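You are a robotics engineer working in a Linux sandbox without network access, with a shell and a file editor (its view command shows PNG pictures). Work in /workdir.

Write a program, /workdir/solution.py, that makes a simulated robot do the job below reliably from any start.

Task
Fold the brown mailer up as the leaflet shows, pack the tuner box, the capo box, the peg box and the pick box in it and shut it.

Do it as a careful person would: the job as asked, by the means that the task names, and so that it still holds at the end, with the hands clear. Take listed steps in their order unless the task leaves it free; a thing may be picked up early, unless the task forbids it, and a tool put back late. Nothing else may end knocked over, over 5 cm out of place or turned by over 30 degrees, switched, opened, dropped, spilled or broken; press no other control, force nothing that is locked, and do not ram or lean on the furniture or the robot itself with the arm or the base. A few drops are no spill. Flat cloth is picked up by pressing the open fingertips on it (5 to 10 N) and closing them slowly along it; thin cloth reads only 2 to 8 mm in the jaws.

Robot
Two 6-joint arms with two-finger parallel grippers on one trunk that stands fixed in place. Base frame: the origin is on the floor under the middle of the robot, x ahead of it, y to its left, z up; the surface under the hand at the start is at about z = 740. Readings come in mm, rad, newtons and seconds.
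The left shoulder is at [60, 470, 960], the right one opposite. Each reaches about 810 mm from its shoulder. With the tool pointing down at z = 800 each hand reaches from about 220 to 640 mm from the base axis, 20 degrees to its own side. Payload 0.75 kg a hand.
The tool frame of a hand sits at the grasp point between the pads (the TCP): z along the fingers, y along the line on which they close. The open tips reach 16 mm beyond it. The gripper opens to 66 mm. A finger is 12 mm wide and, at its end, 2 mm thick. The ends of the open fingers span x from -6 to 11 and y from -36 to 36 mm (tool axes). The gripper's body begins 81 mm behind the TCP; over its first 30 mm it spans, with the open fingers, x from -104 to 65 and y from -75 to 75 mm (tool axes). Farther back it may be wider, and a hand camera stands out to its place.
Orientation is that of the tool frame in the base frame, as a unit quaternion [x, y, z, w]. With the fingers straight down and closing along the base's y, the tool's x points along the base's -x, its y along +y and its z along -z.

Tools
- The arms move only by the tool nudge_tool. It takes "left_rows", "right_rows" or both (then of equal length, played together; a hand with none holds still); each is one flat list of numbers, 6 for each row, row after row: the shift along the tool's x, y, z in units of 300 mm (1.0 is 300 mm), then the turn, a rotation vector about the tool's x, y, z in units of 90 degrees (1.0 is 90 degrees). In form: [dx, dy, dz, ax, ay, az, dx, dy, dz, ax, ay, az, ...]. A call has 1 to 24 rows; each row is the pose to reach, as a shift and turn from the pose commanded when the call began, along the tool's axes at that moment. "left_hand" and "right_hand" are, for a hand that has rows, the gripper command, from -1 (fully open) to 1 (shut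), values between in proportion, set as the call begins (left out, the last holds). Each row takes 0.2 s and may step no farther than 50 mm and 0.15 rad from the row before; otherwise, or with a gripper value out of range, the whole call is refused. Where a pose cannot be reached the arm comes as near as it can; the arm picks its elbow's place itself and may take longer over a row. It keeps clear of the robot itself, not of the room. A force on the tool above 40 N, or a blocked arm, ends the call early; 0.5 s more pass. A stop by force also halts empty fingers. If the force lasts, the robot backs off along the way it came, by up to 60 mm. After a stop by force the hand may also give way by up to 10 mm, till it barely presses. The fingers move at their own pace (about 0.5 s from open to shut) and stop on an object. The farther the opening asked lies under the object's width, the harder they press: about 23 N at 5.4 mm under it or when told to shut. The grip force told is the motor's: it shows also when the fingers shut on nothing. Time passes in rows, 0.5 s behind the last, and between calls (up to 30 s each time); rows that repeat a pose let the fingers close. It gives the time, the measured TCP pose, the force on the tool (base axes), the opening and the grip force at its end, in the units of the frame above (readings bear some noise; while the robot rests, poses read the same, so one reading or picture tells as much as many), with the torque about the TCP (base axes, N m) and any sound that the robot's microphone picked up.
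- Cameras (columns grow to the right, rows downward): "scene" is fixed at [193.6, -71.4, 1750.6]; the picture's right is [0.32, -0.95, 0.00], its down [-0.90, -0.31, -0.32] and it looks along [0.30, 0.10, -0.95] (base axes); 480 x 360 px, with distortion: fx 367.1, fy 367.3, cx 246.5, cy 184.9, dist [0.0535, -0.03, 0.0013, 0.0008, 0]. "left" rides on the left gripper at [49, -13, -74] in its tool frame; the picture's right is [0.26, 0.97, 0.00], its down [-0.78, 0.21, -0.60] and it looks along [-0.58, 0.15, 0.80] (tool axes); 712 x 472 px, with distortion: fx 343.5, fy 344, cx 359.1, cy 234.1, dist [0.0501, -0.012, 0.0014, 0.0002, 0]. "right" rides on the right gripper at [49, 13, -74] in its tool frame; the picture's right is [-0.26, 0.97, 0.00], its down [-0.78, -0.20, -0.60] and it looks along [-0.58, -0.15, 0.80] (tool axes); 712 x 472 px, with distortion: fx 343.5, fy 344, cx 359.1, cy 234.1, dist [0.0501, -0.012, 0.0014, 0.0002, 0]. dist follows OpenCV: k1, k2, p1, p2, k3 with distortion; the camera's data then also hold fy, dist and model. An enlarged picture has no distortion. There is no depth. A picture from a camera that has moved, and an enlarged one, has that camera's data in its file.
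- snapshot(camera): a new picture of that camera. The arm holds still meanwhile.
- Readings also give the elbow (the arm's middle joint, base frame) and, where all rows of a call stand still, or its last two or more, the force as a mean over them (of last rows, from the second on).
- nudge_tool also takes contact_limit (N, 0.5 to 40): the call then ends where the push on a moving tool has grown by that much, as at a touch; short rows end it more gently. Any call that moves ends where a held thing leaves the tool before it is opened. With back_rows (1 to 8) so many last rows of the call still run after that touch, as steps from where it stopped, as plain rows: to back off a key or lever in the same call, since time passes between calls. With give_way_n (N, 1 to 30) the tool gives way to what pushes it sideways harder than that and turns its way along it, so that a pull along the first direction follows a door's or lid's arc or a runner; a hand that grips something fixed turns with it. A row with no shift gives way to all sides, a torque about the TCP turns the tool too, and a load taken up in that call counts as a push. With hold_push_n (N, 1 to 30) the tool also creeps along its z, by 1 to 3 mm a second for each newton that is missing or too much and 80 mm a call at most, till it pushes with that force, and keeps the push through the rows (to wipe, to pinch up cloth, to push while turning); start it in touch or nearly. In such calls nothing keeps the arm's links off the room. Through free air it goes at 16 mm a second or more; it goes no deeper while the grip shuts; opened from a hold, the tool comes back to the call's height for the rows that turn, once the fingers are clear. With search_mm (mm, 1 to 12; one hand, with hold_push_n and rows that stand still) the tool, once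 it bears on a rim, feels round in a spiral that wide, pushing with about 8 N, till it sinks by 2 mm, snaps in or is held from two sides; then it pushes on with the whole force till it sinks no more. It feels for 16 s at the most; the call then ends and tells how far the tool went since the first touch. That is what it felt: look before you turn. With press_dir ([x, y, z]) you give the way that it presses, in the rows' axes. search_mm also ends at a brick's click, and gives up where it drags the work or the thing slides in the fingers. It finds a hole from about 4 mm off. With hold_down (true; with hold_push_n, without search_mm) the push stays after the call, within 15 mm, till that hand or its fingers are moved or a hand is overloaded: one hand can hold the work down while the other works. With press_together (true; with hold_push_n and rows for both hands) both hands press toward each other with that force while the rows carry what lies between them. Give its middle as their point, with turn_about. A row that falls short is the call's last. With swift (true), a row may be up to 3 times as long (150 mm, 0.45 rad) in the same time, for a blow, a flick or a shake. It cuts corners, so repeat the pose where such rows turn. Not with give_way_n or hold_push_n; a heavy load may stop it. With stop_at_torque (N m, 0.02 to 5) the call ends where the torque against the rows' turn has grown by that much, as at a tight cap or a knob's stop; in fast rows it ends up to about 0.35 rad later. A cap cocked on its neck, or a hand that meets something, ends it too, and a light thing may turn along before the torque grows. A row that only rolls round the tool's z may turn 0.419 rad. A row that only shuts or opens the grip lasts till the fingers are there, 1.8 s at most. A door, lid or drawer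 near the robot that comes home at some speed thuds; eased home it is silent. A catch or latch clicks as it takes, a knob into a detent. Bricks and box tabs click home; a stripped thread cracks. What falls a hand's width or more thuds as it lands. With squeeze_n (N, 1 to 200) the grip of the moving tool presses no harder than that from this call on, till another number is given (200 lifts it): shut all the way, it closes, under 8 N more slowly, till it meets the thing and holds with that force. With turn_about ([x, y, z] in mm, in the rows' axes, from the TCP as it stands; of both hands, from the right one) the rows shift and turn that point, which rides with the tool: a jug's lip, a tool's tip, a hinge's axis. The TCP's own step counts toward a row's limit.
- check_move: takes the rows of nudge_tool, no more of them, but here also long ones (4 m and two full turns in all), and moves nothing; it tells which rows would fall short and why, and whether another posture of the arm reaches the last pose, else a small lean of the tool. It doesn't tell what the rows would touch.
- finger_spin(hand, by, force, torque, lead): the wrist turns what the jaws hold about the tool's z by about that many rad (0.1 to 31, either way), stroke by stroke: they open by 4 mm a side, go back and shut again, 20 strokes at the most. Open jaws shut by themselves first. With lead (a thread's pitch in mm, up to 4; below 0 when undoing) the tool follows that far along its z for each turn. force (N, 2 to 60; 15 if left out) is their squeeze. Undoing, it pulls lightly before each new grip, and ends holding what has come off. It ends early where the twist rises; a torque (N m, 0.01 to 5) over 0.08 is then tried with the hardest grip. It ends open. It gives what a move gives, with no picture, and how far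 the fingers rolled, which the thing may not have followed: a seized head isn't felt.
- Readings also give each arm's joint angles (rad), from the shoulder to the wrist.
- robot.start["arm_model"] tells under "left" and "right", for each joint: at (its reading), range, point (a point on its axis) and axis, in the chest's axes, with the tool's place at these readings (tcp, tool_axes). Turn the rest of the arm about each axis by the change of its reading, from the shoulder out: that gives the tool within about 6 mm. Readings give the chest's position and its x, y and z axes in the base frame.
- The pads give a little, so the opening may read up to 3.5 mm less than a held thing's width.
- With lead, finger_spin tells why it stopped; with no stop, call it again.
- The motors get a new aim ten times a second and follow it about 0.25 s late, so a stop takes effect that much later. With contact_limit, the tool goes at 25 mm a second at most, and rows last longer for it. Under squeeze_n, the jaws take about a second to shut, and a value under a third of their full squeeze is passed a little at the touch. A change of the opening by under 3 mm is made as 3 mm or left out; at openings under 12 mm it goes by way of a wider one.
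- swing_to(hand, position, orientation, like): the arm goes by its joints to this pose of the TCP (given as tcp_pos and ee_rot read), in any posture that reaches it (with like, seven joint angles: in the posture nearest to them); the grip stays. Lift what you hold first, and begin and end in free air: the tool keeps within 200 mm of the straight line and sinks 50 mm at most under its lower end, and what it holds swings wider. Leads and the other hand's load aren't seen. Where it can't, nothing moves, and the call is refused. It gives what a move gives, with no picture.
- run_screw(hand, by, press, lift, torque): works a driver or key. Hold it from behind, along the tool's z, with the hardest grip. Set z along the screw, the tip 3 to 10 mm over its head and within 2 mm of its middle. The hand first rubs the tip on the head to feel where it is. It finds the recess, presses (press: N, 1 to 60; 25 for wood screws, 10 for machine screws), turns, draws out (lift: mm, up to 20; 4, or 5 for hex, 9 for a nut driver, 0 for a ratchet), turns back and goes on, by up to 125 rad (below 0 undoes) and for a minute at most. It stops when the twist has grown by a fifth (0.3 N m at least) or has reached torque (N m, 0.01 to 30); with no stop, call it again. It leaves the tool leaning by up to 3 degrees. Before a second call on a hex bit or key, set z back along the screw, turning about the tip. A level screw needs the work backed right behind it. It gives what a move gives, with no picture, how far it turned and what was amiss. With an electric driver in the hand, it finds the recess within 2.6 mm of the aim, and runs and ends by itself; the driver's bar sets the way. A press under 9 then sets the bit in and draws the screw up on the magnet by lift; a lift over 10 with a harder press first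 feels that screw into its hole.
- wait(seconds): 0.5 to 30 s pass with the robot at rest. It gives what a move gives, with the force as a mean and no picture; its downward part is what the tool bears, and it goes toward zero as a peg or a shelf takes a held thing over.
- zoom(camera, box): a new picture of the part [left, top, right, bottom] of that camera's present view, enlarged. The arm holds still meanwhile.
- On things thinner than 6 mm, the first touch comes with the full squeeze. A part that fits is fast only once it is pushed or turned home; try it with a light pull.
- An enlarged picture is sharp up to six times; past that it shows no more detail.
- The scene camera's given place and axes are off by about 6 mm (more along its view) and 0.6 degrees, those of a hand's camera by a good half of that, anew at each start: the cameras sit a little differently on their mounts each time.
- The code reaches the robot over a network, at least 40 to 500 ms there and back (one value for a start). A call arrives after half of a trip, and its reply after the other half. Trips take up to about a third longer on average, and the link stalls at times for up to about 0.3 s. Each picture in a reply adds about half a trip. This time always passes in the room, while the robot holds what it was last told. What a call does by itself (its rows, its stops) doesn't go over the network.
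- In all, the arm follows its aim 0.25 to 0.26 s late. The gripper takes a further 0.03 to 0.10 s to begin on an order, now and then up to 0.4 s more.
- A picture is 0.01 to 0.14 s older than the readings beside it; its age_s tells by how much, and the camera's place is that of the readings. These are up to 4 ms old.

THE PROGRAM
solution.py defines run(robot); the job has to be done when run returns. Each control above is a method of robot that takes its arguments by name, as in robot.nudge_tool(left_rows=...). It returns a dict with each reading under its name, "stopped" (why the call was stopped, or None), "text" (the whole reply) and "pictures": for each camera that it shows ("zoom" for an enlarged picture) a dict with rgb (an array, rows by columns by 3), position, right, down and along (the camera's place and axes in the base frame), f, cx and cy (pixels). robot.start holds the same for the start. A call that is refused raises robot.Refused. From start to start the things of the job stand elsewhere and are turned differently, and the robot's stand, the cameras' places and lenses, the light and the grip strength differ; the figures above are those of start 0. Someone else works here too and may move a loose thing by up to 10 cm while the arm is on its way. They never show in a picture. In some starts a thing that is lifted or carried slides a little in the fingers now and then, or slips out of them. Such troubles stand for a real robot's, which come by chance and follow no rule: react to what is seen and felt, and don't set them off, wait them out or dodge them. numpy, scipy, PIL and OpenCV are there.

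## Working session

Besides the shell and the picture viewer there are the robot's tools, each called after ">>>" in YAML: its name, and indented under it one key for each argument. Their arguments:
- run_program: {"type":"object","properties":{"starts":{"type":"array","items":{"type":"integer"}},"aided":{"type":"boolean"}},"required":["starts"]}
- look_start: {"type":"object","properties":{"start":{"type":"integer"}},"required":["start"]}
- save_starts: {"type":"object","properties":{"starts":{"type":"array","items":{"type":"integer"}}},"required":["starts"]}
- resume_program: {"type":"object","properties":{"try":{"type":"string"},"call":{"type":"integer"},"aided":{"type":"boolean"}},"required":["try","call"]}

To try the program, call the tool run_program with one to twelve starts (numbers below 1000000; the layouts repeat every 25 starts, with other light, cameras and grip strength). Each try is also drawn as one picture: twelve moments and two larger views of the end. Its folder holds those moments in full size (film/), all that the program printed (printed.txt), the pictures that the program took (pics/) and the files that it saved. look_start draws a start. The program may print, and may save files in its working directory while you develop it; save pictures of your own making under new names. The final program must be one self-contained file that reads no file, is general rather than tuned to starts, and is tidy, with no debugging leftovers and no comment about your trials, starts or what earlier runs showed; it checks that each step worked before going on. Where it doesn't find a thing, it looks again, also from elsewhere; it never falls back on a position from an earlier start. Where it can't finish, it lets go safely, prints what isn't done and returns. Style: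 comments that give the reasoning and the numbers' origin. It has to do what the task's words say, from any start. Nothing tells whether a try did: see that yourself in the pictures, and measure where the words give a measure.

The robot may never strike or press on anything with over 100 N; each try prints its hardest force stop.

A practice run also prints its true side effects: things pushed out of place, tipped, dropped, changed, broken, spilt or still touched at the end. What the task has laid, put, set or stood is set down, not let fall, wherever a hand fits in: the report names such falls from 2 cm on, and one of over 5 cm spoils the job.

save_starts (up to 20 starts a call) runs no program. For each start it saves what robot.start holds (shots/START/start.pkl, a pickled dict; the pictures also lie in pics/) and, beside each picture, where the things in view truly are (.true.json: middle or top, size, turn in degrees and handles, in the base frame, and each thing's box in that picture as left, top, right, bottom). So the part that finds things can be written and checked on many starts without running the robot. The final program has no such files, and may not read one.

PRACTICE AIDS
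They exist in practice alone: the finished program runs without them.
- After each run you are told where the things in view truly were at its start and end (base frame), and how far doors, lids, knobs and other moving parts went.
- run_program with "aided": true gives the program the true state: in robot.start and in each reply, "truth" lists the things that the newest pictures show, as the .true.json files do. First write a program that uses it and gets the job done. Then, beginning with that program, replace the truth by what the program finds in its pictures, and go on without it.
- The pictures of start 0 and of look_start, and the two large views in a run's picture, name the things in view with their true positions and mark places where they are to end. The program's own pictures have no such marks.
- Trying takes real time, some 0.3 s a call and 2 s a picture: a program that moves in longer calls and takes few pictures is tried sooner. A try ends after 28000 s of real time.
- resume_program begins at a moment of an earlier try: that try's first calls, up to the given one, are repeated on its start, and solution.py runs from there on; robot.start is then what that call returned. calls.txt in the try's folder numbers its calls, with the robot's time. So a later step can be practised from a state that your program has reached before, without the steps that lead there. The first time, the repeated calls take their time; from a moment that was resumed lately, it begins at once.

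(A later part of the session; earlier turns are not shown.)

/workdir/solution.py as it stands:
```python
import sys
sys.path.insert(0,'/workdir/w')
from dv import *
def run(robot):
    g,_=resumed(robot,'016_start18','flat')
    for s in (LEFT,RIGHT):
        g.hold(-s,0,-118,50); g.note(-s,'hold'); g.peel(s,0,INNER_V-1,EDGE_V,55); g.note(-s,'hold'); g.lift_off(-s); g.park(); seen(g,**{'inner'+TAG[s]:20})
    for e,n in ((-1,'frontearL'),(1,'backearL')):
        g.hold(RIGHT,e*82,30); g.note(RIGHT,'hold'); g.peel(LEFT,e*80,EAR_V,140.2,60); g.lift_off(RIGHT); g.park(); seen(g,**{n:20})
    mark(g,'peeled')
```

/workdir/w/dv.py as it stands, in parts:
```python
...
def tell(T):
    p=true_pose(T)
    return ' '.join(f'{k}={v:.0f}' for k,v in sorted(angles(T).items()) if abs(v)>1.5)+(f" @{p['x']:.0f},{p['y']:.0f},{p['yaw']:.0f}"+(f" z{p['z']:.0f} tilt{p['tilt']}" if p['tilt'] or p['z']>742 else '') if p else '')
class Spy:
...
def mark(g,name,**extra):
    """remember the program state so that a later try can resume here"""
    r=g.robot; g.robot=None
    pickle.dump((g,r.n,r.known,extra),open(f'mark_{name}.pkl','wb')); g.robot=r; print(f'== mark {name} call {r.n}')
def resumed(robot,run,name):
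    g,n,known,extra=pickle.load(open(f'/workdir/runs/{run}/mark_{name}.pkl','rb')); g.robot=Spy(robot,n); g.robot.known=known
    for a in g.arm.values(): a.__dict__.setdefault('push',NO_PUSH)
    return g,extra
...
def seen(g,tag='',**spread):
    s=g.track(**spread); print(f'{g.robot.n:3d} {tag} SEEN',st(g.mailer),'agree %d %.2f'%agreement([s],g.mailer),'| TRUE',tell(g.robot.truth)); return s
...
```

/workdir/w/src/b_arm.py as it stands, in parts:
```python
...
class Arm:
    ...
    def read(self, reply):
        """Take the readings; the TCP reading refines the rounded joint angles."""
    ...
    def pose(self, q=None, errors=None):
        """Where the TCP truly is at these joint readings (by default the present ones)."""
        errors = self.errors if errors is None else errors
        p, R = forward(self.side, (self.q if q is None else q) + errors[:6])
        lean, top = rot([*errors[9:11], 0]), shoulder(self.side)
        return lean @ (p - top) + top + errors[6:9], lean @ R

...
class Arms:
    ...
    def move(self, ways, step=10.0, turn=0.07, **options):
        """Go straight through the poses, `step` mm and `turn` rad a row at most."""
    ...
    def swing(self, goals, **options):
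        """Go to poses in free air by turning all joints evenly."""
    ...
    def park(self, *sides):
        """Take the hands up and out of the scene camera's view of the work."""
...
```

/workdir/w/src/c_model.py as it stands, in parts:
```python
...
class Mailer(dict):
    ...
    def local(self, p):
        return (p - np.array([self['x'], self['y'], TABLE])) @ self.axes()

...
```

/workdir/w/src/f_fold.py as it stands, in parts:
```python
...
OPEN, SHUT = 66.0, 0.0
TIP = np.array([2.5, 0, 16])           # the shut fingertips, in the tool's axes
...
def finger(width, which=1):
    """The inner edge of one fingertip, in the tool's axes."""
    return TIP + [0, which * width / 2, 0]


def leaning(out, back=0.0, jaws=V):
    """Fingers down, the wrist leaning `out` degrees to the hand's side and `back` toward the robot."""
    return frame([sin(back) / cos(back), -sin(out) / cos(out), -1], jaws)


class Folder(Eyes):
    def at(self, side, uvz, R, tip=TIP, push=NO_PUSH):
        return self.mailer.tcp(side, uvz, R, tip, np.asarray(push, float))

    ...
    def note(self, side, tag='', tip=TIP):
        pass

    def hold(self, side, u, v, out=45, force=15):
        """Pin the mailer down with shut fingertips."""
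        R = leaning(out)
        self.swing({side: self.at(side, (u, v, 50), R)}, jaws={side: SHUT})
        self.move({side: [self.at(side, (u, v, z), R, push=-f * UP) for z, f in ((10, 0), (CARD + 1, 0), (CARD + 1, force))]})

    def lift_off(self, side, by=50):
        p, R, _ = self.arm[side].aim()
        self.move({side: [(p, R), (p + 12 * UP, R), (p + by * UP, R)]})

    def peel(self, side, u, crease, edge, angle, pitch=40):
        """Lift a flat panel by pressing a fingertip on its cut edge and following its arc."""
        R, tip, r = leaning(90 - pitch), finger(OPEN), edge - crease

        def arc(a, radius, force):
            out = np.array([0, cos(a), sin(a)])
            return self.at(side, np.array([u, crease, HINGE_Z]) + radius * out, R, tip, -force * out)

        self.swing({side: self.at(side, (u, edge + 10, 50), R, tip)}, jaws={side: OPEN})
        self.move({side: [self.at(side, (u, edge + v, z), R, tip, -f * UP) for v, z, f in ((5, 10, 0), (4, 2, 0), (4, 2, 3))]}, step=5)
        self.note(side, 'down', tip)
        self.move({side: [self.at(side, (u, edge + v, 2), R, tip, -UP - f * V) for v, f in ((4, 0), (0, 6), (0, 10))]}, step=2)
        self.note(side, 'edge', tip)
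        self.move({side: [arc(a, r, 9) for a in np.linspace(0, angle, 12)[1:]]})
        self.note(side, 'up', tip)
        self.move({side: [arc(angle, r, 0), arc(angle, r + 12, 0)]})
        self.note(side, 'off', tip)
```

View /workdir/w/a.png

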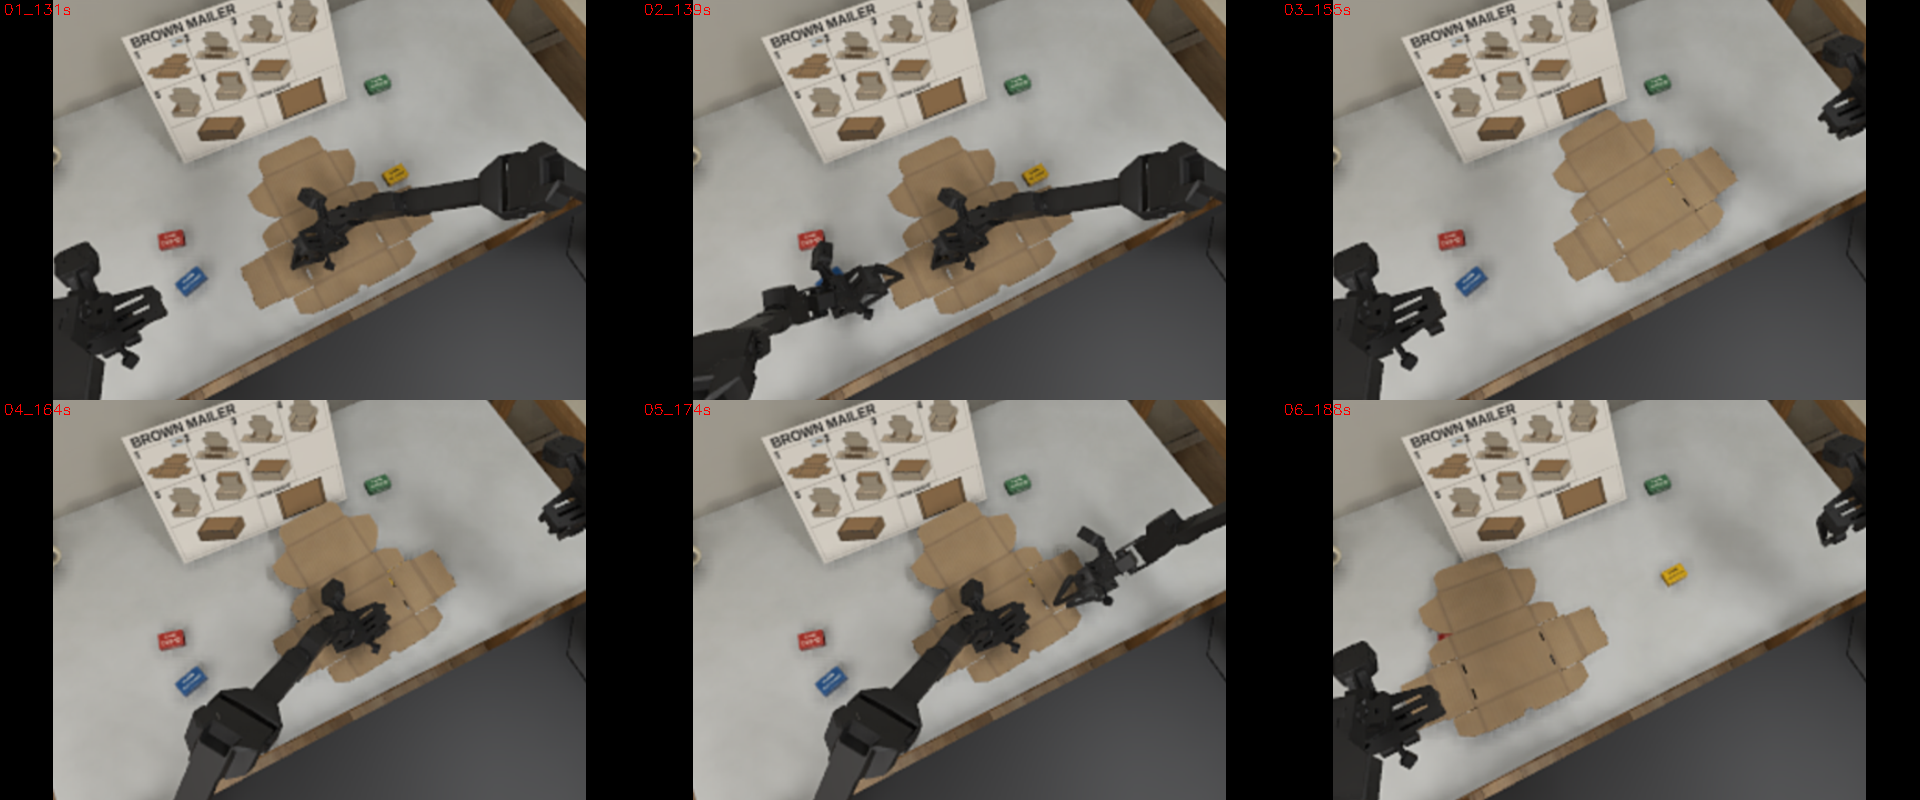

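```bash
cd /workdir/runs; for r in 009 010 011; do echo "=== $r"; cat ${r}_start18/solution.py | cut -c1-220; head -c 2500 ${r}_start18/printed.txt; done
```

```text
=== 009
import sys,os
sys.path.insert(0,'/workdir/w')
from dev import *
def body(g,M):
    M=Fr(M.pose+[3,0,0]); U,V=M.U,M.V
    th=np.radians(33); H=frame(-V*np.cos(th)-Z*np.sin(th),-Z); o=np.array([2.5,34,16])
    def arc(a,r=116): a=np.radians(a); return at(M(0,93.3+r*np.cos(a),1.3+r*np.sin(a)),H,o)
    def mv(*w,**k): g.move(left=list(w),step=6,**k); show(g,'left',M,off=o)
    mv(arc(20,112)); mv(arc(30,112));
    mv(arc(30,130)); mv(arc(10,135)); g.look('left'); zoomat(g,M(0,150,0)); print(tell(g.seen))
    mv(arc(2,130)); mv(arc(2,90)); 
    for a in (20,45,60):
        mv(arc(a,90)); mv(arc(3,90)); zoomat(g,M(0,150,0)); print(tell(g.seen))
run=harness(body,'008_start18')
 12  l tip [  5.3 202.5  37.5] lag [-5.3 -4.   2.1] F [ 2.3  3.9 -5.4] w 65.9 inL=13 outL=5 topL=14 @[339.0, 64.0, 741.0] 5 tilt 0
 13  l tip [  5.2 194.3  55.1] lag [-5.2 -4.   2.2] F [ 1.7  3.6 -6.3] w 65.9 inL=14 outL=14 topL=15 @[339.0, 64.0, 741.0] 5 tilt 0
 14  l tip [  3.1 203.4  64.7] lag [-3.1  2.5  1.6] F [ 4.9 -2.3 -6.6] w 65.9 outL=1 @[339.0, 64.0, 741.0] 5 tilt 0
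 15  l tip [  3.7 223.3  27.4] lag [-3.7  3.  -2.6] F [-0.2 -0.6  3.5] w 65.9 outL=1 @[339.0, 64.0, 741.0] 5 tilt 0
outL=1 @[339.0, 64.0, 741.0] 5 tilt 0
 18  l tip [  0.8 221.8   8.5] lag [-0.8  1.4 -2.7] F [-4.8  1.7  3.7] w 65.9 outL=1 @[339.0, 64.0, 741.0] 5 tilt 0
 19  l tip [  1.6 182.    8.4] lag [-1.6  1.2 -4. ] F [-4.4  1.4  4.8] w 65.9 outL=1 @[339.0, 64.0, 741.0] 5 tilt 0
 20  l tip [  4.1 176.5  31. ] lag [-4.1  1.4  1.1] F [ 4.8 -0.5 -7.9] w 65.9 outL=1 @[339.0, 64.0, 741.0] 5 tilt 0
 21  l tip [ -0.1 181.2   9.1] lag [ 0.1  2.  -3.1] F [-3.7  1.2  4.7] w 65.9 outL=1 @[339.0, 64.0, 741.0] 5 tilt 0
outL=1 @[339.0, 64.0, 741.0] 5 tilt 0
 23  l tip [ -1.6 157.9  60.9] lag [ 1.6 -1.   4. ] F [-0.5  1.1 -6.1] w 65.9 outL=1 @[339.0, 64.0, 741.0] 5 tilt 0
 24  l tip [  1.2 180.9   8.4] lag [-1.2  2.3 -2.3] F [-1.5 -0.1  4.3] w 65.9 outL=1 @[339.0, 64.0, 741.0] 5 tilt 0
outL=1 @[339.0, 64.0, 741.0] 5 tilt 0
 26  l tip [ -2.  140.8  74.1] lag [ 2.  -2.5  5.1] F [-0.2  1.4 -5.9] w 65.9 outL=1 @[339.0, 64.0, 741.0] 5 tilt 0
 27  l tip [  5.2 179.6  10.4] lag [-5.2  3.6 -4.3] F [ 2.7 -0.2  3.3] w 65.9 outL=1 @[339.0, 64.0, 741.0] 5 tilt 0
outL=1 @[339.0, 64.0, 741.0] 5 tilt 0
=== 010
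import sys,os
sys.path.insert(0,'/workdir/w')
from dev import *
def body(g,M):
    M=Fr(M.pose+[3,0,0]); U,V=M.U,M.V
    th=np.radians(33); H=frame(-V*np.cos(th)-Z*np.sin(th),-Z); o=np.array([2.5,34,16])
    def end(a,b,c,d=0):
        a,b,c=np.radians(np.cumsum([a,b,c])); p=np.array([93.3,1.3])+sum(l*np.array([np.cos(t),np.sin(t)]) for l,t in((57.1,a),(6.6,b),(54.3+d,c)))
        return at(M(0,*p),H,o)
    def mv(*w,**k): g.move(left=list(w),step=6,**k); show(g,'left',M,off=o)
    for a in (20,25,30,35,40,45): mv(end(a,a,a,-4))
    zoomat(g,M(0,150,0))
    p=g.L.aim()[0]
    mv((p+40*Z,None)); g.r.wait(seconds=2); zoomat(g,M(0,150,0)); print(tell(g.seen))
    g.r.wait(seconds=20); zoomat(g,M(0,150,0)); print(tell(g.seen))
run=harness(body,'009_start18')
 14  l tip [ -2.  178.3  65.1] lag [ 2.  -1.1  3.6] F [-1.1  0.5 -3.7] w 65.9 inL=-2 topL=3 @[339.0, 64.0, 741.0] 5 tilt 0
 15  l tip [ -2.7 164.   73.9] lag [ 2.7 -1.7  5.2] F [-1.9  0.8 -7.2] w 65.9 inL=-2 topL=3 @[339.0, 64.0, 741.0] 5 tilt 0
 16  l tip [ -3.5 147.2  81.6] lag [ 3.5 -1.2  4.3] F [-0.6  1.4 -5.3] w 65.9 inL=-2 topL=3 @[339.0, 64.0, 741.0] 5 tilt 0
 17  l tip [ -0.9 131.2  87. ] lag [ 0.9 -1.8  1.9] F [-2.9  2.4 -0.6] w 65.9 inL=-2 topL=3 @[339.0, 64.0, 741.0] 5 tilt 0
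 18  l tip [ -0.5 114.6  89.9] lag [ 0.5 -1.6 -1.9] F [-4.5  4.6  2.5] w 65.9 inL=-2 topL=3 @[339.0, 64.0, 741.0] 5 tilt 0
 19  l tip [  0.1 100.2  85.5] lag [-0.1 -2.  -1.6] F [-3.5  3.8  2.4] w 65.9 topL=3 @[339.0, 64.0, 741.0] 5 tilt 0
 21  l tip [ -1.2 101.2 116.6] lag [ 1.2 -3.1  7.2] F [-0.2  0.2 -5.6] w 65.9 topL=3 @[339.0, 64.0, 741.0] 5 tilt 0
topL=3 @[339.0, 64.0, 741.0] 5 tilt 0
 @[339.0, 64.0, 741.0] 5 tilt 0
=== 011
import sys,os
sys.path.insert(0,'/workdir/w')
from dev import *
def body(g,M):
    U,V=M.U,M.V
    D=frame(-Z+.6*V+.3*U,V)
    g.swing(right=at(M(80,-20,60),D),right_hand=1)
    g.move(right=[at(M(80,-20,-9),D)]); show(g,'right',M)
    th=np.radians(35); H=frame(-V*np.cos(th)-Z*np.sin(th),-Z); o=np.array([2.5,33,16])
    def mv(*w,**k): g.move(left=list(w),step=5,**k); show(g,'left',M,off=o)
    def arc(a,r=45): a=np.radians(a); return at(M(78,90+r*np.cos(a),1.3+r*np.sin(a)),H,o)
    def see(): zoomat(g,M(80,100,20),90); print(tell(g.seen))
    g.swing(left=at(M(78,155,120),H,o))
    mv(at(M(78,150,-2),H,o)); mv(at(M(78,137,-2),H,o))
    mv(arc(10),arc(20)); mv(arc(30),arc(40)); mv(arc(50),arc(60)); see()
    mv(arc(60,60)); see(); mv(arc(30,65),arc(4,65),arc(4,35))
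    for a in (75,90,105,120):
        mv(*[arc(b,35) for b in range(15,a+1,15)]); see(); mv(*[arc(b,35) for b in range(a,10,-15)]); see()
run=harness(body)
  3  r tip [ 83.3 -17.7   5. ] lag [ -3.3  -2.3 -14. ] F [-7.  -7.4 12.7] w 0.0  @[337.0, 67.0, 742.0] 5 tilt 0
  6  l tip [ 79.9 149.1   2.6] lag [-1.9  0.9 -4.6] F [-4.4  1.2  8.1] w 65.1  @[338.0, 68.0, 742.0] 5 tilt 0
  7  l tip [ 81.7 144.2   1.7] lag [-3.7 -7.2 -3.7] F [-8.2  9.7 12.1] w 65.9  @[339.0, 68.0, 742.0] 5 tilt 0
  8  l tip [ 82.9 143.4   8.1] lag [ -4.9 -11.1   8.6] F [ 2.9  5.1 -7.4] w 65.9 earBL=7 @[339.0, 68.0, 742.0] 5 tilt 0
  9  l tip [ 84.7 138.8  22.4] lag [ -6.7 -14.3   7.8] F [-1.1  8.5 -3.4] w 65.9 earBL=24 @[340.0, 68.0, 742.0] 4 tilt 0
 10  l tip [ 87.  128.2  35.7] lag [ -9.  -15.7   4.6] F [-3.5 12.9  5. ] w 65.9 earBL=42 @[342.0, 67.0, 742.0] 4 tilt 0
earBL=42 @[342.0, 67.0, 742.0] 4 tilt 0
 12  l tip [ 79.6 118.7  47.7] lag [-1.6  1.3  5.5] F [ 5.  -3.3 -6.6] w 65.9 earBL=18 @[342.0, 68.0, 742.0] 4 tilt 0
earBL=18 @[342.0, 68.0, 742.0] 4 tilt 0
 14  l tip [ 78.8 125.7   7.1] lag [-0.8 -0.8 -3.3] F [-4.1  2.2  4.4] w 65.9 earBL=19 @[342.0, 68.0, 742.0] 4 tilt 0
 15  l tip [ 76.8 106.4  26.2] lag [ 1.2 -7.3  8.9] F [-1.4  3.2 -5.4] w 65.9 earBL=64 @[343.0, 68.0, 742.0] 4 tilt 0
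earBL=64 @[343.0, 68.0, 742.0] 4 tilt 0
 17  l tip [ 82.4 121.1  15.4] lag [-4.4  2.7 -5.1] F [ 0.7 -1.5  2.9] w 65.9 earBL=32 @[343.0, 68.0, 742.0] 4 tilt 0
earBL=32 @[343.0, 68.0, 742.0] 4 tilt 0
 19  l tip [76.7 96.  27.6] lag [ 1.3 -6.   8.7] F [-1.1  1.9 -3.6] w 65.9 earBL=84 @[343.0, 68.0, 742.0] 4 tilt 0
earBL=84 @[343.0, 68.0, 742.0] 4 tilt 0
 21  l tip [ 82.3 120.   15.5] lag [-4.3  3.8 -5.2] F [ 1.  -1.7  2.9] w 65.9 earBL=43 @[343.0, 68.0, 742.0] 4 tilt 0
earBL=43 @[343.0, 68.0, 742.0] 4 tilt 0
 23  l tip [78.5 84.9 32.9] lag [-0.5 -3.9  2.2] F [-3.   4.4 -0.1] w 65.9 earBL=105 @[343.0, 68.0, 742.0] 4 tilt 0
earBL=105 @[343.0, 68.0, 742.0] 4 tilt 0
 25  l tip [ 83.2 120.9  16.1] lag [-5.2  2.9 -5.8] F [ 1.4 -1.7  3.4] w 65.9 earBL=54 @[343.0, 68.0, 742.0] 4 tilt 0
earBL=54 @[343.0, 68.0, 742.0] 4 tilt 0
 27  l tip [80.2 76.  34.3] lag [-2.2 -3.5 -2.7] F [-4.4  4.9  5.1] w 65.9 earBL=118 @[343.0, 68.0, 742.0] 4 tilt 0
earBL=118 @[343.0, 68.0, 742.0] 4 tilt 0
 29  l tip [ 82.4 120.9  14.8] lag [-4.4  2.9 -4.5] F [ 1.  -0.7  2.4] w 65.9 earBL=63 @[343.0, 69.0, 742.0] 4 tilt 0
earBL=63 @[343.0, 69.0, 742.0] 4 tilt 0
```

```bash
cd /workdir; sed -i 's/def hold(self, side, u, v, out=45, force=15)/def hold(self, side, u, v, out=45, force=7)/' w/src/f_fold.py
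sed -i "s/f'{k}={v:.0f}' for k,v in sorted(angles(T).items()) if abs(v)>1.5/f'{k}={v:.0f}' for k,v in sorted(angles(T).items()) if abs(v)>0.9/" w/dv.py
cat > solution.py <<'E'
import sys
sys.path.insert(0,'/workdir/w')
from dv import *
def run(robot):
    g,_=resumed(robot,'016_start18','flat')
    for s,pitch in ((LEFT,40),(RIGHT,60)):
        g.hold(-s,0,-118,45); g.note(-s,'hold')
        u,crease,edge=0,INNER_V-2,EDGE_V
        R, tip, r = leaning(90 - pitch), finger(OPEN), edge - crease
        def arc(a, radius, force):
            out = np.array([0, cos(a), sin(a)])
            return g.at(s, np.array([u, crease, HINGE_Z]) + radius * out, R, tip, -force * out)
        g.swing({s: g.at(s, (u, edge + 10, 50), R, tip)}, jaws={s: OPEN})
        g.move({s: [g.at(s, (u, edge + v, z), R, tip, -f * UP) for v, z, f in ((5, 10, 0), (3, 2, 0), (3, 2, 3))]}, step=5)
        g.note(s, 'down', tip)
        for v,f in ((0,0),(-2,3),(-3,6)):
            g.move({s: [g.at(s, (u, edge + v, 1.5), R, tip, -UP - f * V)]}, step=1)
            g.note(s, 'edge', tip)
        for a in (2,4,7,10,15,20,30,40,50):
            g.move({s: [arc(a, r-3, 6)]},step=3)
            g.note(s, f'up{a}', tip)
        g.move({s: [arc(a, r, 0), arc(a, r + 12, 0)]}); g.note(s,'off',tip)
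        g.lift_off(-s); g.park(); seen(g,**{'inner'+TAG[s]:20})
E
```

```text
(no output)
```

>>> resume_program:
  try: "runs/016_start18"
  call: 53
  aided: true

```text
start 18: the program ran to its end; ended at 216 s after 40 calls; force stops 0; side effects: none; picture: runs/022_start18/film.png
truly, at the start (base frame, mm): brown mailer middle [335.0, 63.0, 741.0], turned -85.0 degrees; tuner box middle [410.0, 318.0, 750.0], turned -73.0 degrees; brown mailer inside top [339.0, 63.0, 743.0], turned -85.0 degrees; capo box middle [515.0, 324.0, 749.0], turned -103.0 degrees; peg box middle [667.0, -271.0, 750.0], turned -94.0 degrees; pick box middle [432.0, -187.0, 749.0], turned -87.0 degrees; brown mailer left lid wing middle [491.0, 181.0, 741.0], turned to 0.0 degrees (shut 90.0, open 0.0); brown mailer left back ear middle [406.0, 185.0, 741.0], turned to 0.0 degrees (shut 90.0, open 0.0); brown mailer right wall top middle [349.0, -90.0, 741.0], turned to 0.0 degrees (shut 90.0, open 0.0); brown mailer right inner wall middle [352.0, -121.0, 741.0], turned to 0.0 degrees (shut 90.0, open 0.0); brown mailer right outer wall middle [346.0, -59.0, 741.0], turned to -0.0 degrees (shut 90.0, open 0.0); brown mailer left inner wall middle [317.0, 247.0, 741.0], turned to 0.0 degrees (shut 90.0, open 0.0); brown mailer right front ear middle [263.0, -59.0, 741.0], turned to -0.0 degrees (shut 90.0, open 0.0); brown mailer left wall top middle [320.0, 216.0, 741.0], turned to 0.0 degrees (shut 90.0, open 0.0); brown mailer right back ear middle [428.0, -43.0, 741.0], turned to 0.0 degrees (shut 90.0, open 0.0); brown mailer left outer wall middle [323.0, 184.0, 741.0], turned to -0.0 degrees (shut 90.0, open 0.0)
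truly, at the end (base frame, mm): brown mailer middle [347.0, 4.0, 741.0], turned -89.0 degrees; tuner box middle [410.0, 318.0, 750.0], turned -73.0 degrees; brown mailer inside top [351.0, 4.0, 743.0], turned -89.0 degrees; capo box middle [515.0, 324.0, 749.0], turned -103.0 degrees; peg box middle [667.0, -271.0, 750.0], turned -94.0 degrees; pick box middle [432.0, -187.0, 749.0], turned -87.0 degrees; brown mailer left inner wall middle [343.0, 189.0, 743.0], turned to 4.0 degrees (shut 90.0, open 0.0); brown mailer right inner wall middle [350.0, -181.0, 742.0], turned to 0.4 degrees (shut 90.0, open 0.0); brown mailer left wall top middle [344.0, 158.0, 742.0], turned to -0.1 degrees (shut 90.0, open 0.0); brown mailer right wall top middle [350.0, -150.0, 742.0], turned to 0.7 degrees (shut 90.0, open 0.0); brown mailer left outer wall middle [344.0, 126.0, 742.0], turned to 0.0 degrees (shut 90.0, open 0.0); brown mailer left front ear middle [262.0, 117.0, 742.0], turned to 0.2 degrees (shut 90.0, open 0.0); brown mailer right front ear middle [266.0, -112.0, 742.0], turned to 0.0 degrees (shut 90.0, open 0.0); brown mailer right outer wall middle [349.0, -118.0, 741.0], turned to -0.0 degrees (shut 90.0, open 0.0); brown mailer left back ear middle [427.0, 120.0, 742.0], turned to 0.2 degrees (shut 90.0, open 0.0); brown mailer right back ear middle [432.0, -109.0, 742.0], turned to 0.0 degrees (shut 90.0, open 0.0)
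truly, parts that move: brown mailer left lid wing turns from 90 (shut) to 0 (open) degrees: 0 at the start, 0 to 0.1 on the way, 0.1 at the end; brown mailer left back ear turns from 90 (shut) to 0 (open) degrees: 0 at the start, 0 to 0.3 on the way, 0.2 at the end; brown mailer right wall top turns from 90 (shut) to 0 (open) degrees: 0 at the start, -0.1 to 5.4 on the way, 0.7 at the end; brown mailer right inner wall turns from 90 (shut) to 0 (open) degrees: 0 at the start, 0 to 5.6 on the way, 0.4 at the end; brown mailer right outer wall turns from 90 (shut) to 0 (open) degrees: -0 at the start, -0.1 to -0 on the way, -0 at the end; brown mailer left inner wall turns from 90 (shut) to 0 (open) degrees: 0 at the start, -0.1 to 20.2 on the way, 4 at the end; brown mailer right front ear turns from 90 (shut) to 0 (open) degrees: -0 at the start, -0 to -0 on the way, 0 at the end; brown mailer left wall top turns from 90 (shut) to 0 (open) degrees: 0 at the start, -0.1 to 14.7 on the way, -0.1 at the end
   4.8] lag [-2.4 -0.8  0.4] F [ 3.  5. -4.] w 65.9  @346,2,0
 63 up7 l tip [  2.4 208.4   8. ] lag [-2.4 -0.5 -0. ] F [ 5.  9. -3.] w 65.9 innerL=2 topL=2 @346,2,0
 64 up10 l tip [  2.6 208.5   9.5] lag [-2.6 -1.   1.2] F [ 1.  7. -3.] w 65.9 innerL=3 topL=3 @346,2,0
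 65 up15 l tip [  2.  207.5  15.3] lag [-2. -1.  0.] F [ 2.  6. -2.] w 65.9 innerL=5 topL=6 @346,2,0
 66 up20 l tip [  1.9 206.4  19. ] lag [-1.9 -1.3  0.7] F [ 2.  7. -0.] w 65.9 innerL=7 topL=7 @347,2,0
 67 up30 l tip [  1.8 203.8  25.7] lag [-1.8 -2.7  2.5] F [ 2.  7. -2.] w 65.9 innerL=11 topL=11 @347,2,0
 68 up40 l tip [  1.7 201.1  31.5] lag [-1.7 -5.3  4.2] F [ 2.  8. -0.] w 65.9 innerL=14 topL=14 @347,2,0
 69 up50 l tip [  1.6 197.5  37.1] lag [-1.6 -8.2  5.2] F [1. 9. 3.] w 65.9 innerL=20 topL=15 @347,2,0
 70 off l tip [  0.1 199.5  52.3] lag [-0.1 -0.6  1.5] F [ 3. -1. -2.] w 65.9 innerL=4 @347,2,0
 73  SEEN x=350.2 y=5.4 yaw=0.8 innerL=4 agree 333 0.97 | TRUE innerL=4 @347,2,0
 75 hold l tip [  -3.2 -117.8    3.7] lag [ 3.2 -0.2  0.3] F [-1. -0. 10.] w 0.0  @347,3,0
 77 down r tip [  -0.6 -216.     0.2] lag [0.6 1.7 1.8] F [2. 1. 5.] w 64.7  @347,3,0
 78 edge r tip [  -0.2 -211.6    1.2] lag [0.2 0.3 0.3] F [-0. -0.  0.] w 65.5  @347,3,0
 79 edge r tip [  -0.8 -210.3    1.7] lag [ 0.8  1.  -0.2] F [-2. -5.  1.] w 65.9  @347,3,0
 80 edge r tip [   1.8 -209.2    3. ] lag [-1.8  0.9 -1.5] F [-3. -9.  1.] w 65.9 topR=1 @347,4,1
 81 up2 r tip [   1.5 -209.1    3.4] lag [-1.5  0.8 -0.1] F [ -1. -10.   0.] w 65.9 innerR=1 topR=1 @347,4,1
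 82 up4 r tip [   1.  -209.1    3.5] lag [-1.   0.9  1.7] F [ 0. -7. -2.] w 65.9 innerR=1 topR=1 @347,4,1
 83 up7 r tip [   0.5 -208.7    6. ] lag [-0.5  0.8  2. ] F [ 2. -8. -2.] w 65.9 innerR=2 topR=2 @347,4,1
 84 up10 r tip [   0.2 -208.2    8.1] lag [-0.2  0.7  2.6] F [ 3. -7. -2.] w 65.9 innerR=4 topR=3 @347,4,1
 85 up15 r tip [   0.2 -207.6   12.3] lag [-0.2  1.1  3. ] F [ 3. -7. -3.] w 65.9 innerR=6 topR=5 @347,5,1
 86 up20 r tip [  -6.5 -193.    20.2] lag [  6.5 -12.1  -0.5] F [ 0.  1. -2.] w 65.5  @347,5,1
 87 up30 r tip [  -9.5 -192.9   26. ] lag [ 9.5 -8.2  2.2] F [ 1.  1. -2.] w 65.5  @347,5,1
 88 up40 r tip [  -7.3 -189.6   31.9] lag [ 7.3 -6.3  3.8] F [ 1.  1. -2.] w 65.5  @347,5,1
 89 up50 r tip [  -6.4 -183.8   37.9] lag [ 6.4 -5.5  4.4] F [ 3.  2. -2.] w 65.5  @347,4,1
 90 off r tip [  -1.  -198.6   52.7] lag [ 1.  -0.3  1.1] F [ 4.  2. -3.] w 65.5  @347,4,1
 93  SEEN x=350.3 y=7.1 yaw=1.6 innerL=4 agree 333 0.96 | TRUE innerL=4 @347,4,1
```

```bash
cd /workdir/runs/022_start18; head -9 printed.txt
```

```text
 55 hold r tip [ -1.8 117.3   2.5] lag [1.8 0.7 1.5] F [2. 5. 9.] w 0.0  @346,4,1
 57 down l tip [ -1.1 215.9   2.1] lag [ 1.1 -1.6 -0.1] F [-4.  2.  9.] w 64.0  @346,4,1
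 58 edge l tip [ -1.1 215.4   2.7] lag [ 1.1 -4.1 -1.2] F [-7. 10. 11.] w 65.1  @346,4,1
 59 edge l tip [  1.1 209.9   3.9] lag [-1.1 -0.6 -2.4] F [-2.  7.  6.] w 65.9  @346,3,1
 60 edge l tip [  2.7 209.2   4.4] lag [-2.7 -0.9 -2.9] F [-0. 10.  4.] w 65.9  @346,2,0
 61 up2 l tip [  2.5 209.1   4.5] lag [-2.5 -0.8 -1.1] F [-0.  9. -2.] w 65.9  @346,2,0
 62 up4 l tip [  2.4 209.    4.8] lag [-2.4 -0.8  0.4] F [ 3.  5. -4.] w 65.9  @346,2,0
 63 up7 l tip [  2.4 208.4   8. ] lag [-2.4 -0.5 -0. ] F [ 5.  9. -3.] w 65.9 innerL=2 topL=2 @346,2,0
 64 up10 l tip [  2.6 208.5   9.5] lag [-2.6 -1.   1.2] F [ 1.  7. -3.] w 65.9 innerL=3 topL=3 @346,2,0
```

```bash
cd /workdir; python3 - <<'E'
s=open('w/src/f_fold.py').read()
a=s.index('    def peel(')
s=s[:a]+'''    def tip_at(self, side, tip=TIP):
        """Where a tool point is, in the mailer's axes as for the left hand."""
        p, R = self.arm[side].pose()
        return self.mailer.local(p + R @ (tip * [1, side, 1])) * [1, side, 1]

    def peel(self, side, u, crease, edge, angle, pitch=40):
        """Lift a flat panel by pressing a fingertip on its cut edge and following its arc."""
        R, tip, r = leaning(90 - pitch), finger(OPEN), edge - crease
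        self.swing({side: self.at(side, (u, edge + 10, 50), R, tip)}, jaws={side: OPEN})
        self.move({side: [self.at(side, (u, edge + v, z), R, tip, -f * UP) for v, z, f in ((5, 10, 0), (3, 2, 0), (3, 2, 3))]}, step=5)
        low = self.tip_at(side, finger(self.arm[side].width))[2] - 1

        def arc(a, radius, force):
            out = np.array([0, cos(a), sin(a)])
            return self.at(side, np.array([u, crease, low]) + radius * out, R, tip, -force * out)

        self.note(side, 'down', tip)
        self.move({side: [self.at(side, (u, edge + v, low), R, tip, -2 * UP - f * V) for v, f in ((1, 2), (-3, 7))]}, step=1.5)
        self.note(side, 'edge', tip)
        self.move({side: [arc(a, r - 3, 7) for a in np.linspace(0, angle, 12)[1:]]})
        self.note(side, 'up', tip)
        self.move({side: [arc(angle, r, 0), arc(angle, r + 12, 0)]})


'''
open('w/src/f_fold.py','w').write(s)
E
cat > solution.py <<'E'
import sys
sys.path.insert(0,'/workdir/w')
from dv import *
def run(robot):
    g,_=resumed(robot,'016_start18','flat')
    for s in (LEFT,RIGHT):
        g.hold(-s,0,-151,50); g.note(-s,'hold'); g.peel(s,0,INNER_V,EDGE_V,55); g.lift_off(-s); g.park(); seen(g,**{'inner'+TAG[s]:20})
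    for s in (LEFT,RIGHT):
      for e,n in ((-1,'frontear'),(1,'backear')):
        if s==RIGHT and e==1: continue
        g.hold(-s,e*82,-40); g.peel(s,e*78,EAR_V,140.2,60); g.lift_off(-s); g.park(); seen(g,**{n+TAG[s]:20})
    mark(g,'peeled')
E
```

```text
(no output)
```

>>> resume_program:
  try: "runs/016_start18"
  call: 53
  aided: true

```text
start 18: the program ran to its end; ended at 285 s after 50 calls; force stops 0; side effects: none; picture: runs/023_start18/film.png
truly, at the start (base frame, mm): brown mailer middle [335.0, 63.0, 741.0], turned -85.0 degrees; tuner box middle [410.0, 318.0, 750.0], turned -73.0 degrees; brown mailer inside top [339.0, 63.0, 743.0], turned -85.0 degrees; capo box middle [515.0, 324.0, 749.0], turned -103.0 degrees; peg box middle [667.0, -271.0, 750.0], turned -94.0 degrees; pick box middle [432.0, -187.0, 749.0], turned -87.0 degrees; brown mailer left lid wing middle [491.0, 181.0, 741.0], turned to 0.0 degrees (shut 90.0, open 0.0); brown mailer left back ear middle [406.0, 185.0, 741.0], turned to 0.0 degrees (shut 90.0, open 0.0); brown mailer right wall top middle [349.0, -90.0, 741.0], turned to 0.0 degrees (shut 90.0, open 0.0); brown mailer right inner wall middle [352.0, -121.0, 741.0], turned to 0.0 degrees (shut 90.0, open 0.0); brown mailer right outer wall middle [346.0, -59.0, 741.0], turned to -0.0 degrees (shut 90.0, open 0.0); brown mailer left inner wall middle [317.0, 247.0, 741.0], turned to 0.0 degrees (shut 90.0, open 0.0); brown mailer right front ear middle [263.0, -59.0, 741.0], turned to -0.0 degrees (shut 90.0, open 0.0); brown mailer left wall top middle [320.0, 216.0, 741.0], turned to 0.0 degrees (shut 90.0, open 0.0); brown mailer right back ear middle [428.0, -43.0, 741.0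], turned to 0.0 degrees (shut 90.0, open 0.0); brown mailer left outer wall middle [323.0, 184.0, 741.0], turned to -0.0 degrees (shut 90.0, open 0.0)
truly, at the end (base frame, mm): brown mailer middle [349.0, 2.0, 742.0], turned -90.0 degrees; tuner box middle [410.0, 318.0, 750.0], turned -73.0 degrees; brown mailer inside top [353.0, 2.0, 743.0], turned -90.0 degrees; capo box middle [515.0, 324.0, 749.0], turned -103.0 degrees; peg box middle [667.0, -271.0, 750.0], turned -94.0 degrees; pick box middle [432.0, -187.0, 749.0], turned -87.0 degrees; brown mailer left inner wall middle [350.0, 187.0, 742.0], turned to 0.4 degrees (shut 90.0, open 0.0); brown mailer right inner wall middle [348.0, -183.0, 745.0], turned to 6.0 degrees (shut 90.0, open 0.0); brown mailer left wall top middle [350.0, 156.0, 742.0], turned to 1.1 degrees (shut 90.0, open 0.0); brown mailer right wall top middle [348.0, -152.0, 742.0], turned to 0.2 degrees (shut 90.0, open 0.0); brown mailer left front ear middle [267.0, 116.0, 748.0], turned to 15.9 degrees (shut 90.0, open 0.0); brown mailer left outer wall middle [350.0, 124.0, 742.0], turned to 0.0 degrees (shut 90.0, open 0.0); brown mailer right outer wall middle [348.0, -120.0, 742.0], turned to 0.1 degrees (shut 90.0, open 0.0); brown mailer right front ear middle [265.0, -112.0, 742.0], turned to 0.1 degrees (shut 90.0, open 0.0); brown mailer left back ear middle [432.0, 116.0, 742.0], turned to 0.2 degrees (shut 90.0, open 0.0); brown mailer right back ear middle [431.0, -113.0, 742.0], turned to 0.0 degrees (shut 90.0, open 0.0)
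truly, parts that move: brown mailer left lid wing turns from 90 (shut) to 0 (open) degrees: 0 at the start, 0 to 0.1 on the way, 0.1 at the end; brown mailer left back ear turns from 90 (shut) to 0 (open) degrees: 0 at the start, 0 to 0.5 on the way, 0.2 at the end; brown mailer right wall top turns from 90 (shut) to 0 (open) degrees: 0 at the start, -0.1 to 10.8 on the way, 0.2 at the end; brown mailer right inner wall turns from 90 (shut) to 0 (open) degrees: 0 at the start, 0 to 23.7 on the way, 6 at the end; brown mailer right outer wall turns from 90 (shut) to 0 (open) degrees: -0 at the start, -0.1 to 0.1 on the way, 0.1 at the end; brown mailer left inner wall turns from 90 (shut) to 0 (open) degrees: 0 at the start, 0 to 0.5 on the way, 0.4 at the end; brown mailer right front ear turns from 90 (shut) to 0 (open) degrees: -0 at the start, -0 to 0.1 on the way, 0.1 at the end; brown mailer left wall top turns from 90 (shut) to 0 (open) degrees: 0 at the start, 0 to 1.4 on the way, 1.1 at the end
 55 hold r tip [ -1.9 150.3   2.5] lag [1.9 0.7 1.5] F [0. 3. 9.] w 0.0  @346,4,1
 57 down l tip [ -1.1 215.7   2.2] lag [ 1.1 -1.4 -0.2] F [-3.  2.  8.] w 64.4  @346,4,1
 58 edge l tip [  1.7 208.8   3.6] lag [-1.7 -0.5 -1.8] F [-1.  9.  3.] w 65.9 topL=1 @346,2,0
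 59 up l tip [ -7.8 184.3  37. ] lag [7.8 2.1 6.8] F [ 3. -1. -2.] w 65.9 topL=1 @346,2,0
 63  SEEN x=349.1 y=5.0 yaw=0.5 innerL=2 agree 333 0.97 | TRUE topL=1 @346,2,0
 65 hold l tip [  -1.6 -150.6    3.8] lag [ 1.6 -0.4  0.2] F [-2.  2. 10.] w 0.0  @346,2,0
 67 down r tip [  -1.4 -215.9    0.7] lag [1.4 1.6 1.3] F [ 0. -1.  6.] w 64.4  @346,2,0
 68 edge r tip [  -0.  -207.3    2.4] lag [ 0.  -1.  -2.2] F [-3. -8.  4.] w 65.9  @347,6,0
 69 up r tip [  -0.3 -196.7   34.6] lag [ 0.3 10.3  7.7] F [ -1. -10.   3.] w 65.9 innerR=24 topR=11 @347,6,0
 73  SEEN x=350.3 y=8.2 yaw=0.5 innerL=2 innerR=6 agree 333 0.96 | TRUE innerR=6 topL=1 @347,5,0
 77 down l tip [-78.9 144.9   2. ] lag [ 0.9 -1.7  0. ] F [-2.  4.  9.] w 64.4 topL=1 @347,5,0
 78 edge l tip [-77.2 139.4   3.7] lag [-0.8 -2.2 -2.2] F [-3. 17.  8.] w 65.9 topL=1 @347,5,0
 79 up l tip [-76.6 126.7  36.3] lag [ -1.4 -13.1   6.1] F [-6. 18. 12.] w 65.9 frontearL=40 topL=1 @347,4,0
 83  SEEN x=351.1 y=7.3 yaw=0.2 innerL=2 innerR=6 frontearL=14 agree 333 0.96 | TRUE frontearL=16 innerR=6 topL=1 @348,4,0
 87 down l tip [ 77.3 144.7   2.2] lag [ 0.7 -1.5 -0.2] F [-4.  1.  7.] w 64.4 topL=1 @347,3,0
 88 edge l tip [ 77.3 136.8   2.9] lag [ 0.7  0.4 -1. ] F [-0. 10.  3.] w 65.9 topL=1 @348,2,0
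 89 up l tip [ 65.8 112.6  28.2] lag [12.2  1.  14.6] F [ 3. -3. -4.] w 65.9 frontearL=16 topL=1 @349,2,0
 93  SEEN x=352.1 y=4.7 yaw=0.1 innerL=2 innerR=6 frontearL=14 agree 332 0.95 | TRUE frontearL=16 innerR=6 topL=1 @349,2,0
 97 down r tip [ -79.1 -144.6    0.8] lag [1.1 1.4 1.2] F [-3. -3.  8.] w 64.4 frontearL=16 innerR=6 topL=1 @349,1,0
 98 edge r tip [ -76.  -139.6    1.2] lag [-2.   2.4 -0.8] F [ -1. -13.   6.] w 65.9 frontearL=16 innerR=6 topL=1 @349,2,0
 99 up r tip [ -85.2 -115.6   32.9] lag [7.2 2.  8.4] F [-1. -0. -2.] w 65.5 frontearL=16 innerR=6 topL=1 @349,2,0
103  SEEN x=352.2 y=5.0 yaw=0.1 innerL=2 innerR=6 frontearL=14 frontearR=2 agree 332 0.97 | TRUE frontearL=16 innerR=6 topL=1 @349,2,0
== mark peeled call 103
```

```bash
cd /workdir; python3 - <<'E'
s=open('w/src/f_fold.py').read()
a=s.index('    def peel(')
s=s[:a]+'''    def peel(self, sides, u, crease, edge, angle, pitch=40, force=14):
        """Lift flat panels by pressing a fingertip on the cut edge and following its arc."""
        R, tip, r = leaning(90 - pitch), finger(OPEN), edge - crease
        self.swing({s: self.at(s, (u, edge + 10, 50), R, tip) for s in sides}, jaws={s: OPEN for s in sides})
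        self.move({s: [self.at(s, (u, edge + v, z), R, tip, -f * UP) for v, z, f in ((5, 10, 0), (3, 2, 0), (3, 2, 3))]
                   for s in sides}, step=5)
        low = {s: self.tip_at(s, finger(self.arm[s].width))[2] - 1 for s in sides}

        def arc(s, a, radius, force):
            out = np.array([0, cos(a), sin(a)])
            return self.at(s, np.array([u, crease, low[s]]) + radius * out, R, tip, -force * out)

        def note(tag):
            for s in sides: self.note(s, tag, tip)
        note('down')
        self.move({s: [self.at(s, (u, edge + v, low[s]), R, tip, -2 * UP - f * V) for v, f in ((1, 2), (-3, force))] for s in sides}, step=1.5)
        note('edge')
        for a0, a1 in ((0, 10), (10, 25), (25, angle)):
            self.move({s: [arc(s, a, r - 3, force) for a in np.linspace(a0, a1, 5)[1:]] for s in sides})
            note('up')
        self.move({s: [arc(s, angle, r, 0), arc(s, angle, r + 12, 0)] for s in sides})


'''
open('w/src/f_fold.py','w').write(s)
E
cat > solution.py <<'E'
import sys
sys.path.insert(0,'/workdir/w')
from dv import *
def run(robot):
    g,_=resumed(robot,'016_start18','flat')
    for s in (LEFT,RIGHT):
        g.hold(-s,0,-151,50,force=9); g.note(-s,'hold'); g.peel([s],0,INNER_V,EDGE_V,55); g.note(-s,'hold'); g.lift_off(-s); g.park(); seen(g,**{'inner'+TAG[s]:20})
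    for e,n in ((-1,'frontear'),):
        g.peel([LEFT,RIGHT],e*78,EAR_V,140.2,55);  g.park(); seen(g,**{n+'L':20,n+'R':20})
    mark(g,'peeled')
E
```

```text
(no output)
```

>>> resume_program:
  try: "runs/016_start18"
  call: 53
  aided: true

```text
start 18: the program ran to its end; ended at 219 s after 33 calls; force stops 0; side effects: none; picture: runs/024_start18/film.png
truly, at the start (base frame, mm): brown mailer middle [335.0, 63.0, 741.0], turned -85.0 degrees; tuner box middle [410.0, 318.0, 750.0], turned -73.0 degrees; brown mailer inside top [339.0, 63.0, 743.0], turned -85.0 degrees; capo box middle [515.0, 324.0, 749.0], turned -103.0 degrees; peg box middle [667.0, -271.0, 750.0], turned -94.0 degrees; pick box middle [432.0, -187.0, 749.0], turned -87.0 degrees; brown mailer left lid wing middle [491.0, 181.0, 741.0], turned to 0.0 degrees (shut 90.0, open 0.0); brown mailer left back ear middle [406.0, 185.0, 741.0], turned to 0.0 degrees (shut 90.0, open 0.0); brown mailer right wall top middle [349.0, -90.0, 741.0], turned to 0.0 degrees (shut 90.0, open 0.0); brown mailer right inner wall middle [352.0, -121.0, 741.0], turned to 0.0 degrees (shut 90.0, open 0.0); brown mailer right outer wall middle [346.0, -59.0, 741.0], turned to -0.0 degrees (shut 90.0, open 0.0); brown mailer left inner wall middle [317.0, 247.0, 741.0], turned to 0.0 degrees (shut 90.0, open 0.0); brown mailer right front ear middle [263.0, -59.0, 741.0], turned to -0.0 degrees (shut 90.0, open 0.0); brown mailer left wall top middle [320.0, 216.0, 741.0], turned to 0.0 degrees (shut 90.0, open 0.0); brown mailer right back ear middle [428.0, -43.0, 741.0], turned to 0.0 degrees (shut 90.0, open 0.0); brown mailer left outer wall middle [323.0, 184.0, 741.0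], turned to -0.0 degrees (shut 90.0, open 0.0)
truly, at the end (base frame, mm): brown mailer middle [354.0, 8.0, 742.0], turned -91.0 degrees; tuner box middle [410.0, 318.0, 750.0], turned -73.0 degrees; brown mailer inside top [358.0, 8.0, 743.0], turned -91.0 degrees; capo box middle [515.0, 324.0, 749.0], turned -103.0 degrees; peg box middle [667.0, -271.0, 750.0], turned -94.0 degrees; pick box middle [432.0, -187.0, 749.0], turned -87.0 degrees; brown mailer left inner wall middle [355.0, 193.0, 742.0], turned to 0.1 degrees (shut 90.0, open 0.0); brown mailer right inner wall middle [352.0, -177.0, 745.0], turned to 6.0 degrees (shut 90.0, open 0.0); brown mailer left wall top middle [355.0, 162.0, 742.0], turned to 0.3 degrees (shut 90.0, open 0.0); brown mailer right wall top middle [352.0, -146.0, 742.0], turned to 0.2 degrees (shut 90.0, open 0.0); brown mailer left front ear middle [272.0, 123.0, 742.0], turned to 0.0 degrees (shut 90.0, open 0.0); brown mailer left outer wall middle [355.0, 130.0, 742.0], turned to -0.0 degrees (shut 90.0, open 0.0); brown mailer right front ear middle [270.0, -105.0, 742.0], turned to 0.5 degrees (shut 90.0, open 0.0); brown mailer right outer wall middle [353.0, -114.0, 742.0], turned to -0.0 degrees (shut 90.0, open 0.0); brown mailer left back ear middle [437.0, 122.0, 742.0], turned to 0.3 degrees (shut 90.0, open 0.0); brown mailer right back ear middle [435.0, -107.0, 742.0], turned to 0.0 degrees (shut 90.0, open 0.0)
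truly, parts that move: brown mailer left lid wing turns from 90 (shut) to 0 (open) degrees: 0 at the start, 0 to 0.1 on the way, 0.1 at the end; brown mailer left back ear turns from 90 (shut) to 0 (open) degrees: 0 at the start, 0 to 0.3 on the way, 0.3 at the end; brown mailer right wall top turns from 90 (shut) to 0 (open) degrees: 0 at the start, -0.1 to 9.2 on the way, 0.2 at the end; brown mailer right inner wall turns from 90 (shut) to 0 (open) degrees: 0 at the start, 0 to 22.3 on the way, 6 at the end; brown mailer right outer wall turns from 90 (shut) to 0 (open) degrees: -0 at the start, -0.2 to 0.1 on the way, -0 at the end; brown mailer left inner wall turns from 90 (shut) to 0 (open) degrees: 0 at the start, 0 to 12.3 on the way, 0.1 at the end; brown mailer right front ear turns from 90 (shut) to 0 (open) degrees: -0 at the start, -0 to 0.5 on the way, 0.5 at the end; brown mailer left wall top turns from 90 (shut) to 0 (open) degrees: 0 at the start, 0 to 7.6 on the way, 0.3 at the end
.1 -1.4 -0.2] F [-3.  2.  8.] w 64.4  @346,4,1
 58 edge l tip [  3.3 205.    7.6] lag [-3.3  3.3 -5.8] F [-1. 17.  4.] w 65.9 innerL=2 topL=2 @348,-1,1
 59 up l tip [  3.6 204.3  13. ] lag [-3.6  3.3 -2.4] F [ 2. 14. -1.] w 65.9 innerL=6 topL=3 @348,-1,1
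 60 up l tip [  2.7 201.3  23.3] lag [-2.7  2.2  0.1] F [ 3. 10.  0.] w 65.9 innerL=12 topL=8 @348,-1,1
 61 up l tip [-18.  183.9  30.7] lag [18.   2.5 13.1] F [-1.  1. -2.] w 65.9  @348,-1,1
 62 hold r tip [  0.5 147.2   2.1] lag [-0.5  3.8  1.9] F [-2. -3. 13.] w 0.0  @348,-1,1
 65  SEEN x=351.4 y=2.4 yaw=1.1 agree 333 0.98 | TRUE  @348,-1,1
 67 hold l tip [  -2.7 -151.2    3.5] lag [2.7 0.2 0.5] F [-2.  1. 12.] w 0.0  @348,0,1
 69 down r tip [  -1.5 -215.1    0.7] lag [1.5 0.8 1.3] F [-1.  1.  5.] w 64.4  @348,0,1
 70 edge r tip [   3.8 -207.6    4.4] lag [-3.8 -0.7 -4.2] F [ -1. -19.   4.] w 65.9 innerR=2 @349,3,1
 71 up r tip [   3.2 -206.8    9. ] lag [-3.2 -0.7  0.1] F [  2. -15.  -2.] w 65.9 innerR=6 topR=2 @349,3,1
 72 up r tip [   3.2 -204.1   19.8] lag [-3.2  0.6  2.2] F [  4. -13.  -0.] w 65.9 innerR=12 topR=6 @350,3,1
 73 up r tip [   2.8 -198.4   31.9] lag [-2.8 12.  10.4] F [ 6. -9.  4.] w 65.9 innerR=22 topR=9 @350,3,1
 74 hold l tip [  -0.6 -149.3    3.1] lag [ 0.6 -1.7  0.9] F [-2.  4. 14.] w 0.0 innerR=6 @350,3,1
 77  SEEN x=353.4 y=5.2 yaw=1.1 innerR=6 agree 333 0.95 | TRUE innerR=6 @350,2,1
 79 down l tip [-78.3 145.5   1.9] lag [ 0.3 -2.3  0.1] F [-4.  6. 10.] w 64.0 innerR=6 @350,2,1
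 79 down r tip [ -78.1 -145.1    0.7] lag [0.1 1.9 1.3] F [-0. -1.  4.] w 64.4 innerR=6 @350,2,1
 80 edge l tip [-75.1 138.6   4.7] lag [-2.9 -1.4 -3. ] F [-4. 25.  9.] w 65.9 innerR=6 @354,1,1
 80 edge r tip [ -75.1 -141.2    1.8] lag [-2.9  4.  -1.5] F [ -5. -24.   6.] w 65.9 innerR=6 @354,1,1
 81 up l tip [-91.6 117.4  17.2] lag [13.6 19.  -7.3] F [-1.  1. -2.] w 65.5 innerR=6 @354,8,-1
 81 up r tip [ -93.3 -116.3   14.2] lag [ 15.3 -20.2  -5.7] F [-1. -1. -3.] w 65.5 innerR=6 @354,8,-1
 82 up l tip [-90.4 120.4  22.2] lag [12.4 12.4 -0.5] F [ 1. -2. -4.] w 65.5 innerR=6 @354,8,-1
 82 up r tip [ -92.7 -118.8   21. ] lag [ 14.7 -13.9  -0.7] F [ 1.  1. -3.] w 65.5 innerR=6 @354,8,-1
 83 up l tip [-90.3 118.8  28.3] lag [12.3 -1.7 12.1] F [-1. -1. -1.] w 65.5 innerR=6 @354,8,-1
 83 up r tip [ -92.6 -118.    26.5] lag [14.6  1.  12.4] F [ 1.  0. -2.] w 65.5 innerR=6 @354,8,-1
 86  SEEN x=357.1 y=11.1 yaw=-0.0 innerR=6 frontearL=2 frontearR=3 agree 333 0.96 | TRUE innerR=6 @354,8,-1
== mark peeled call 86
```

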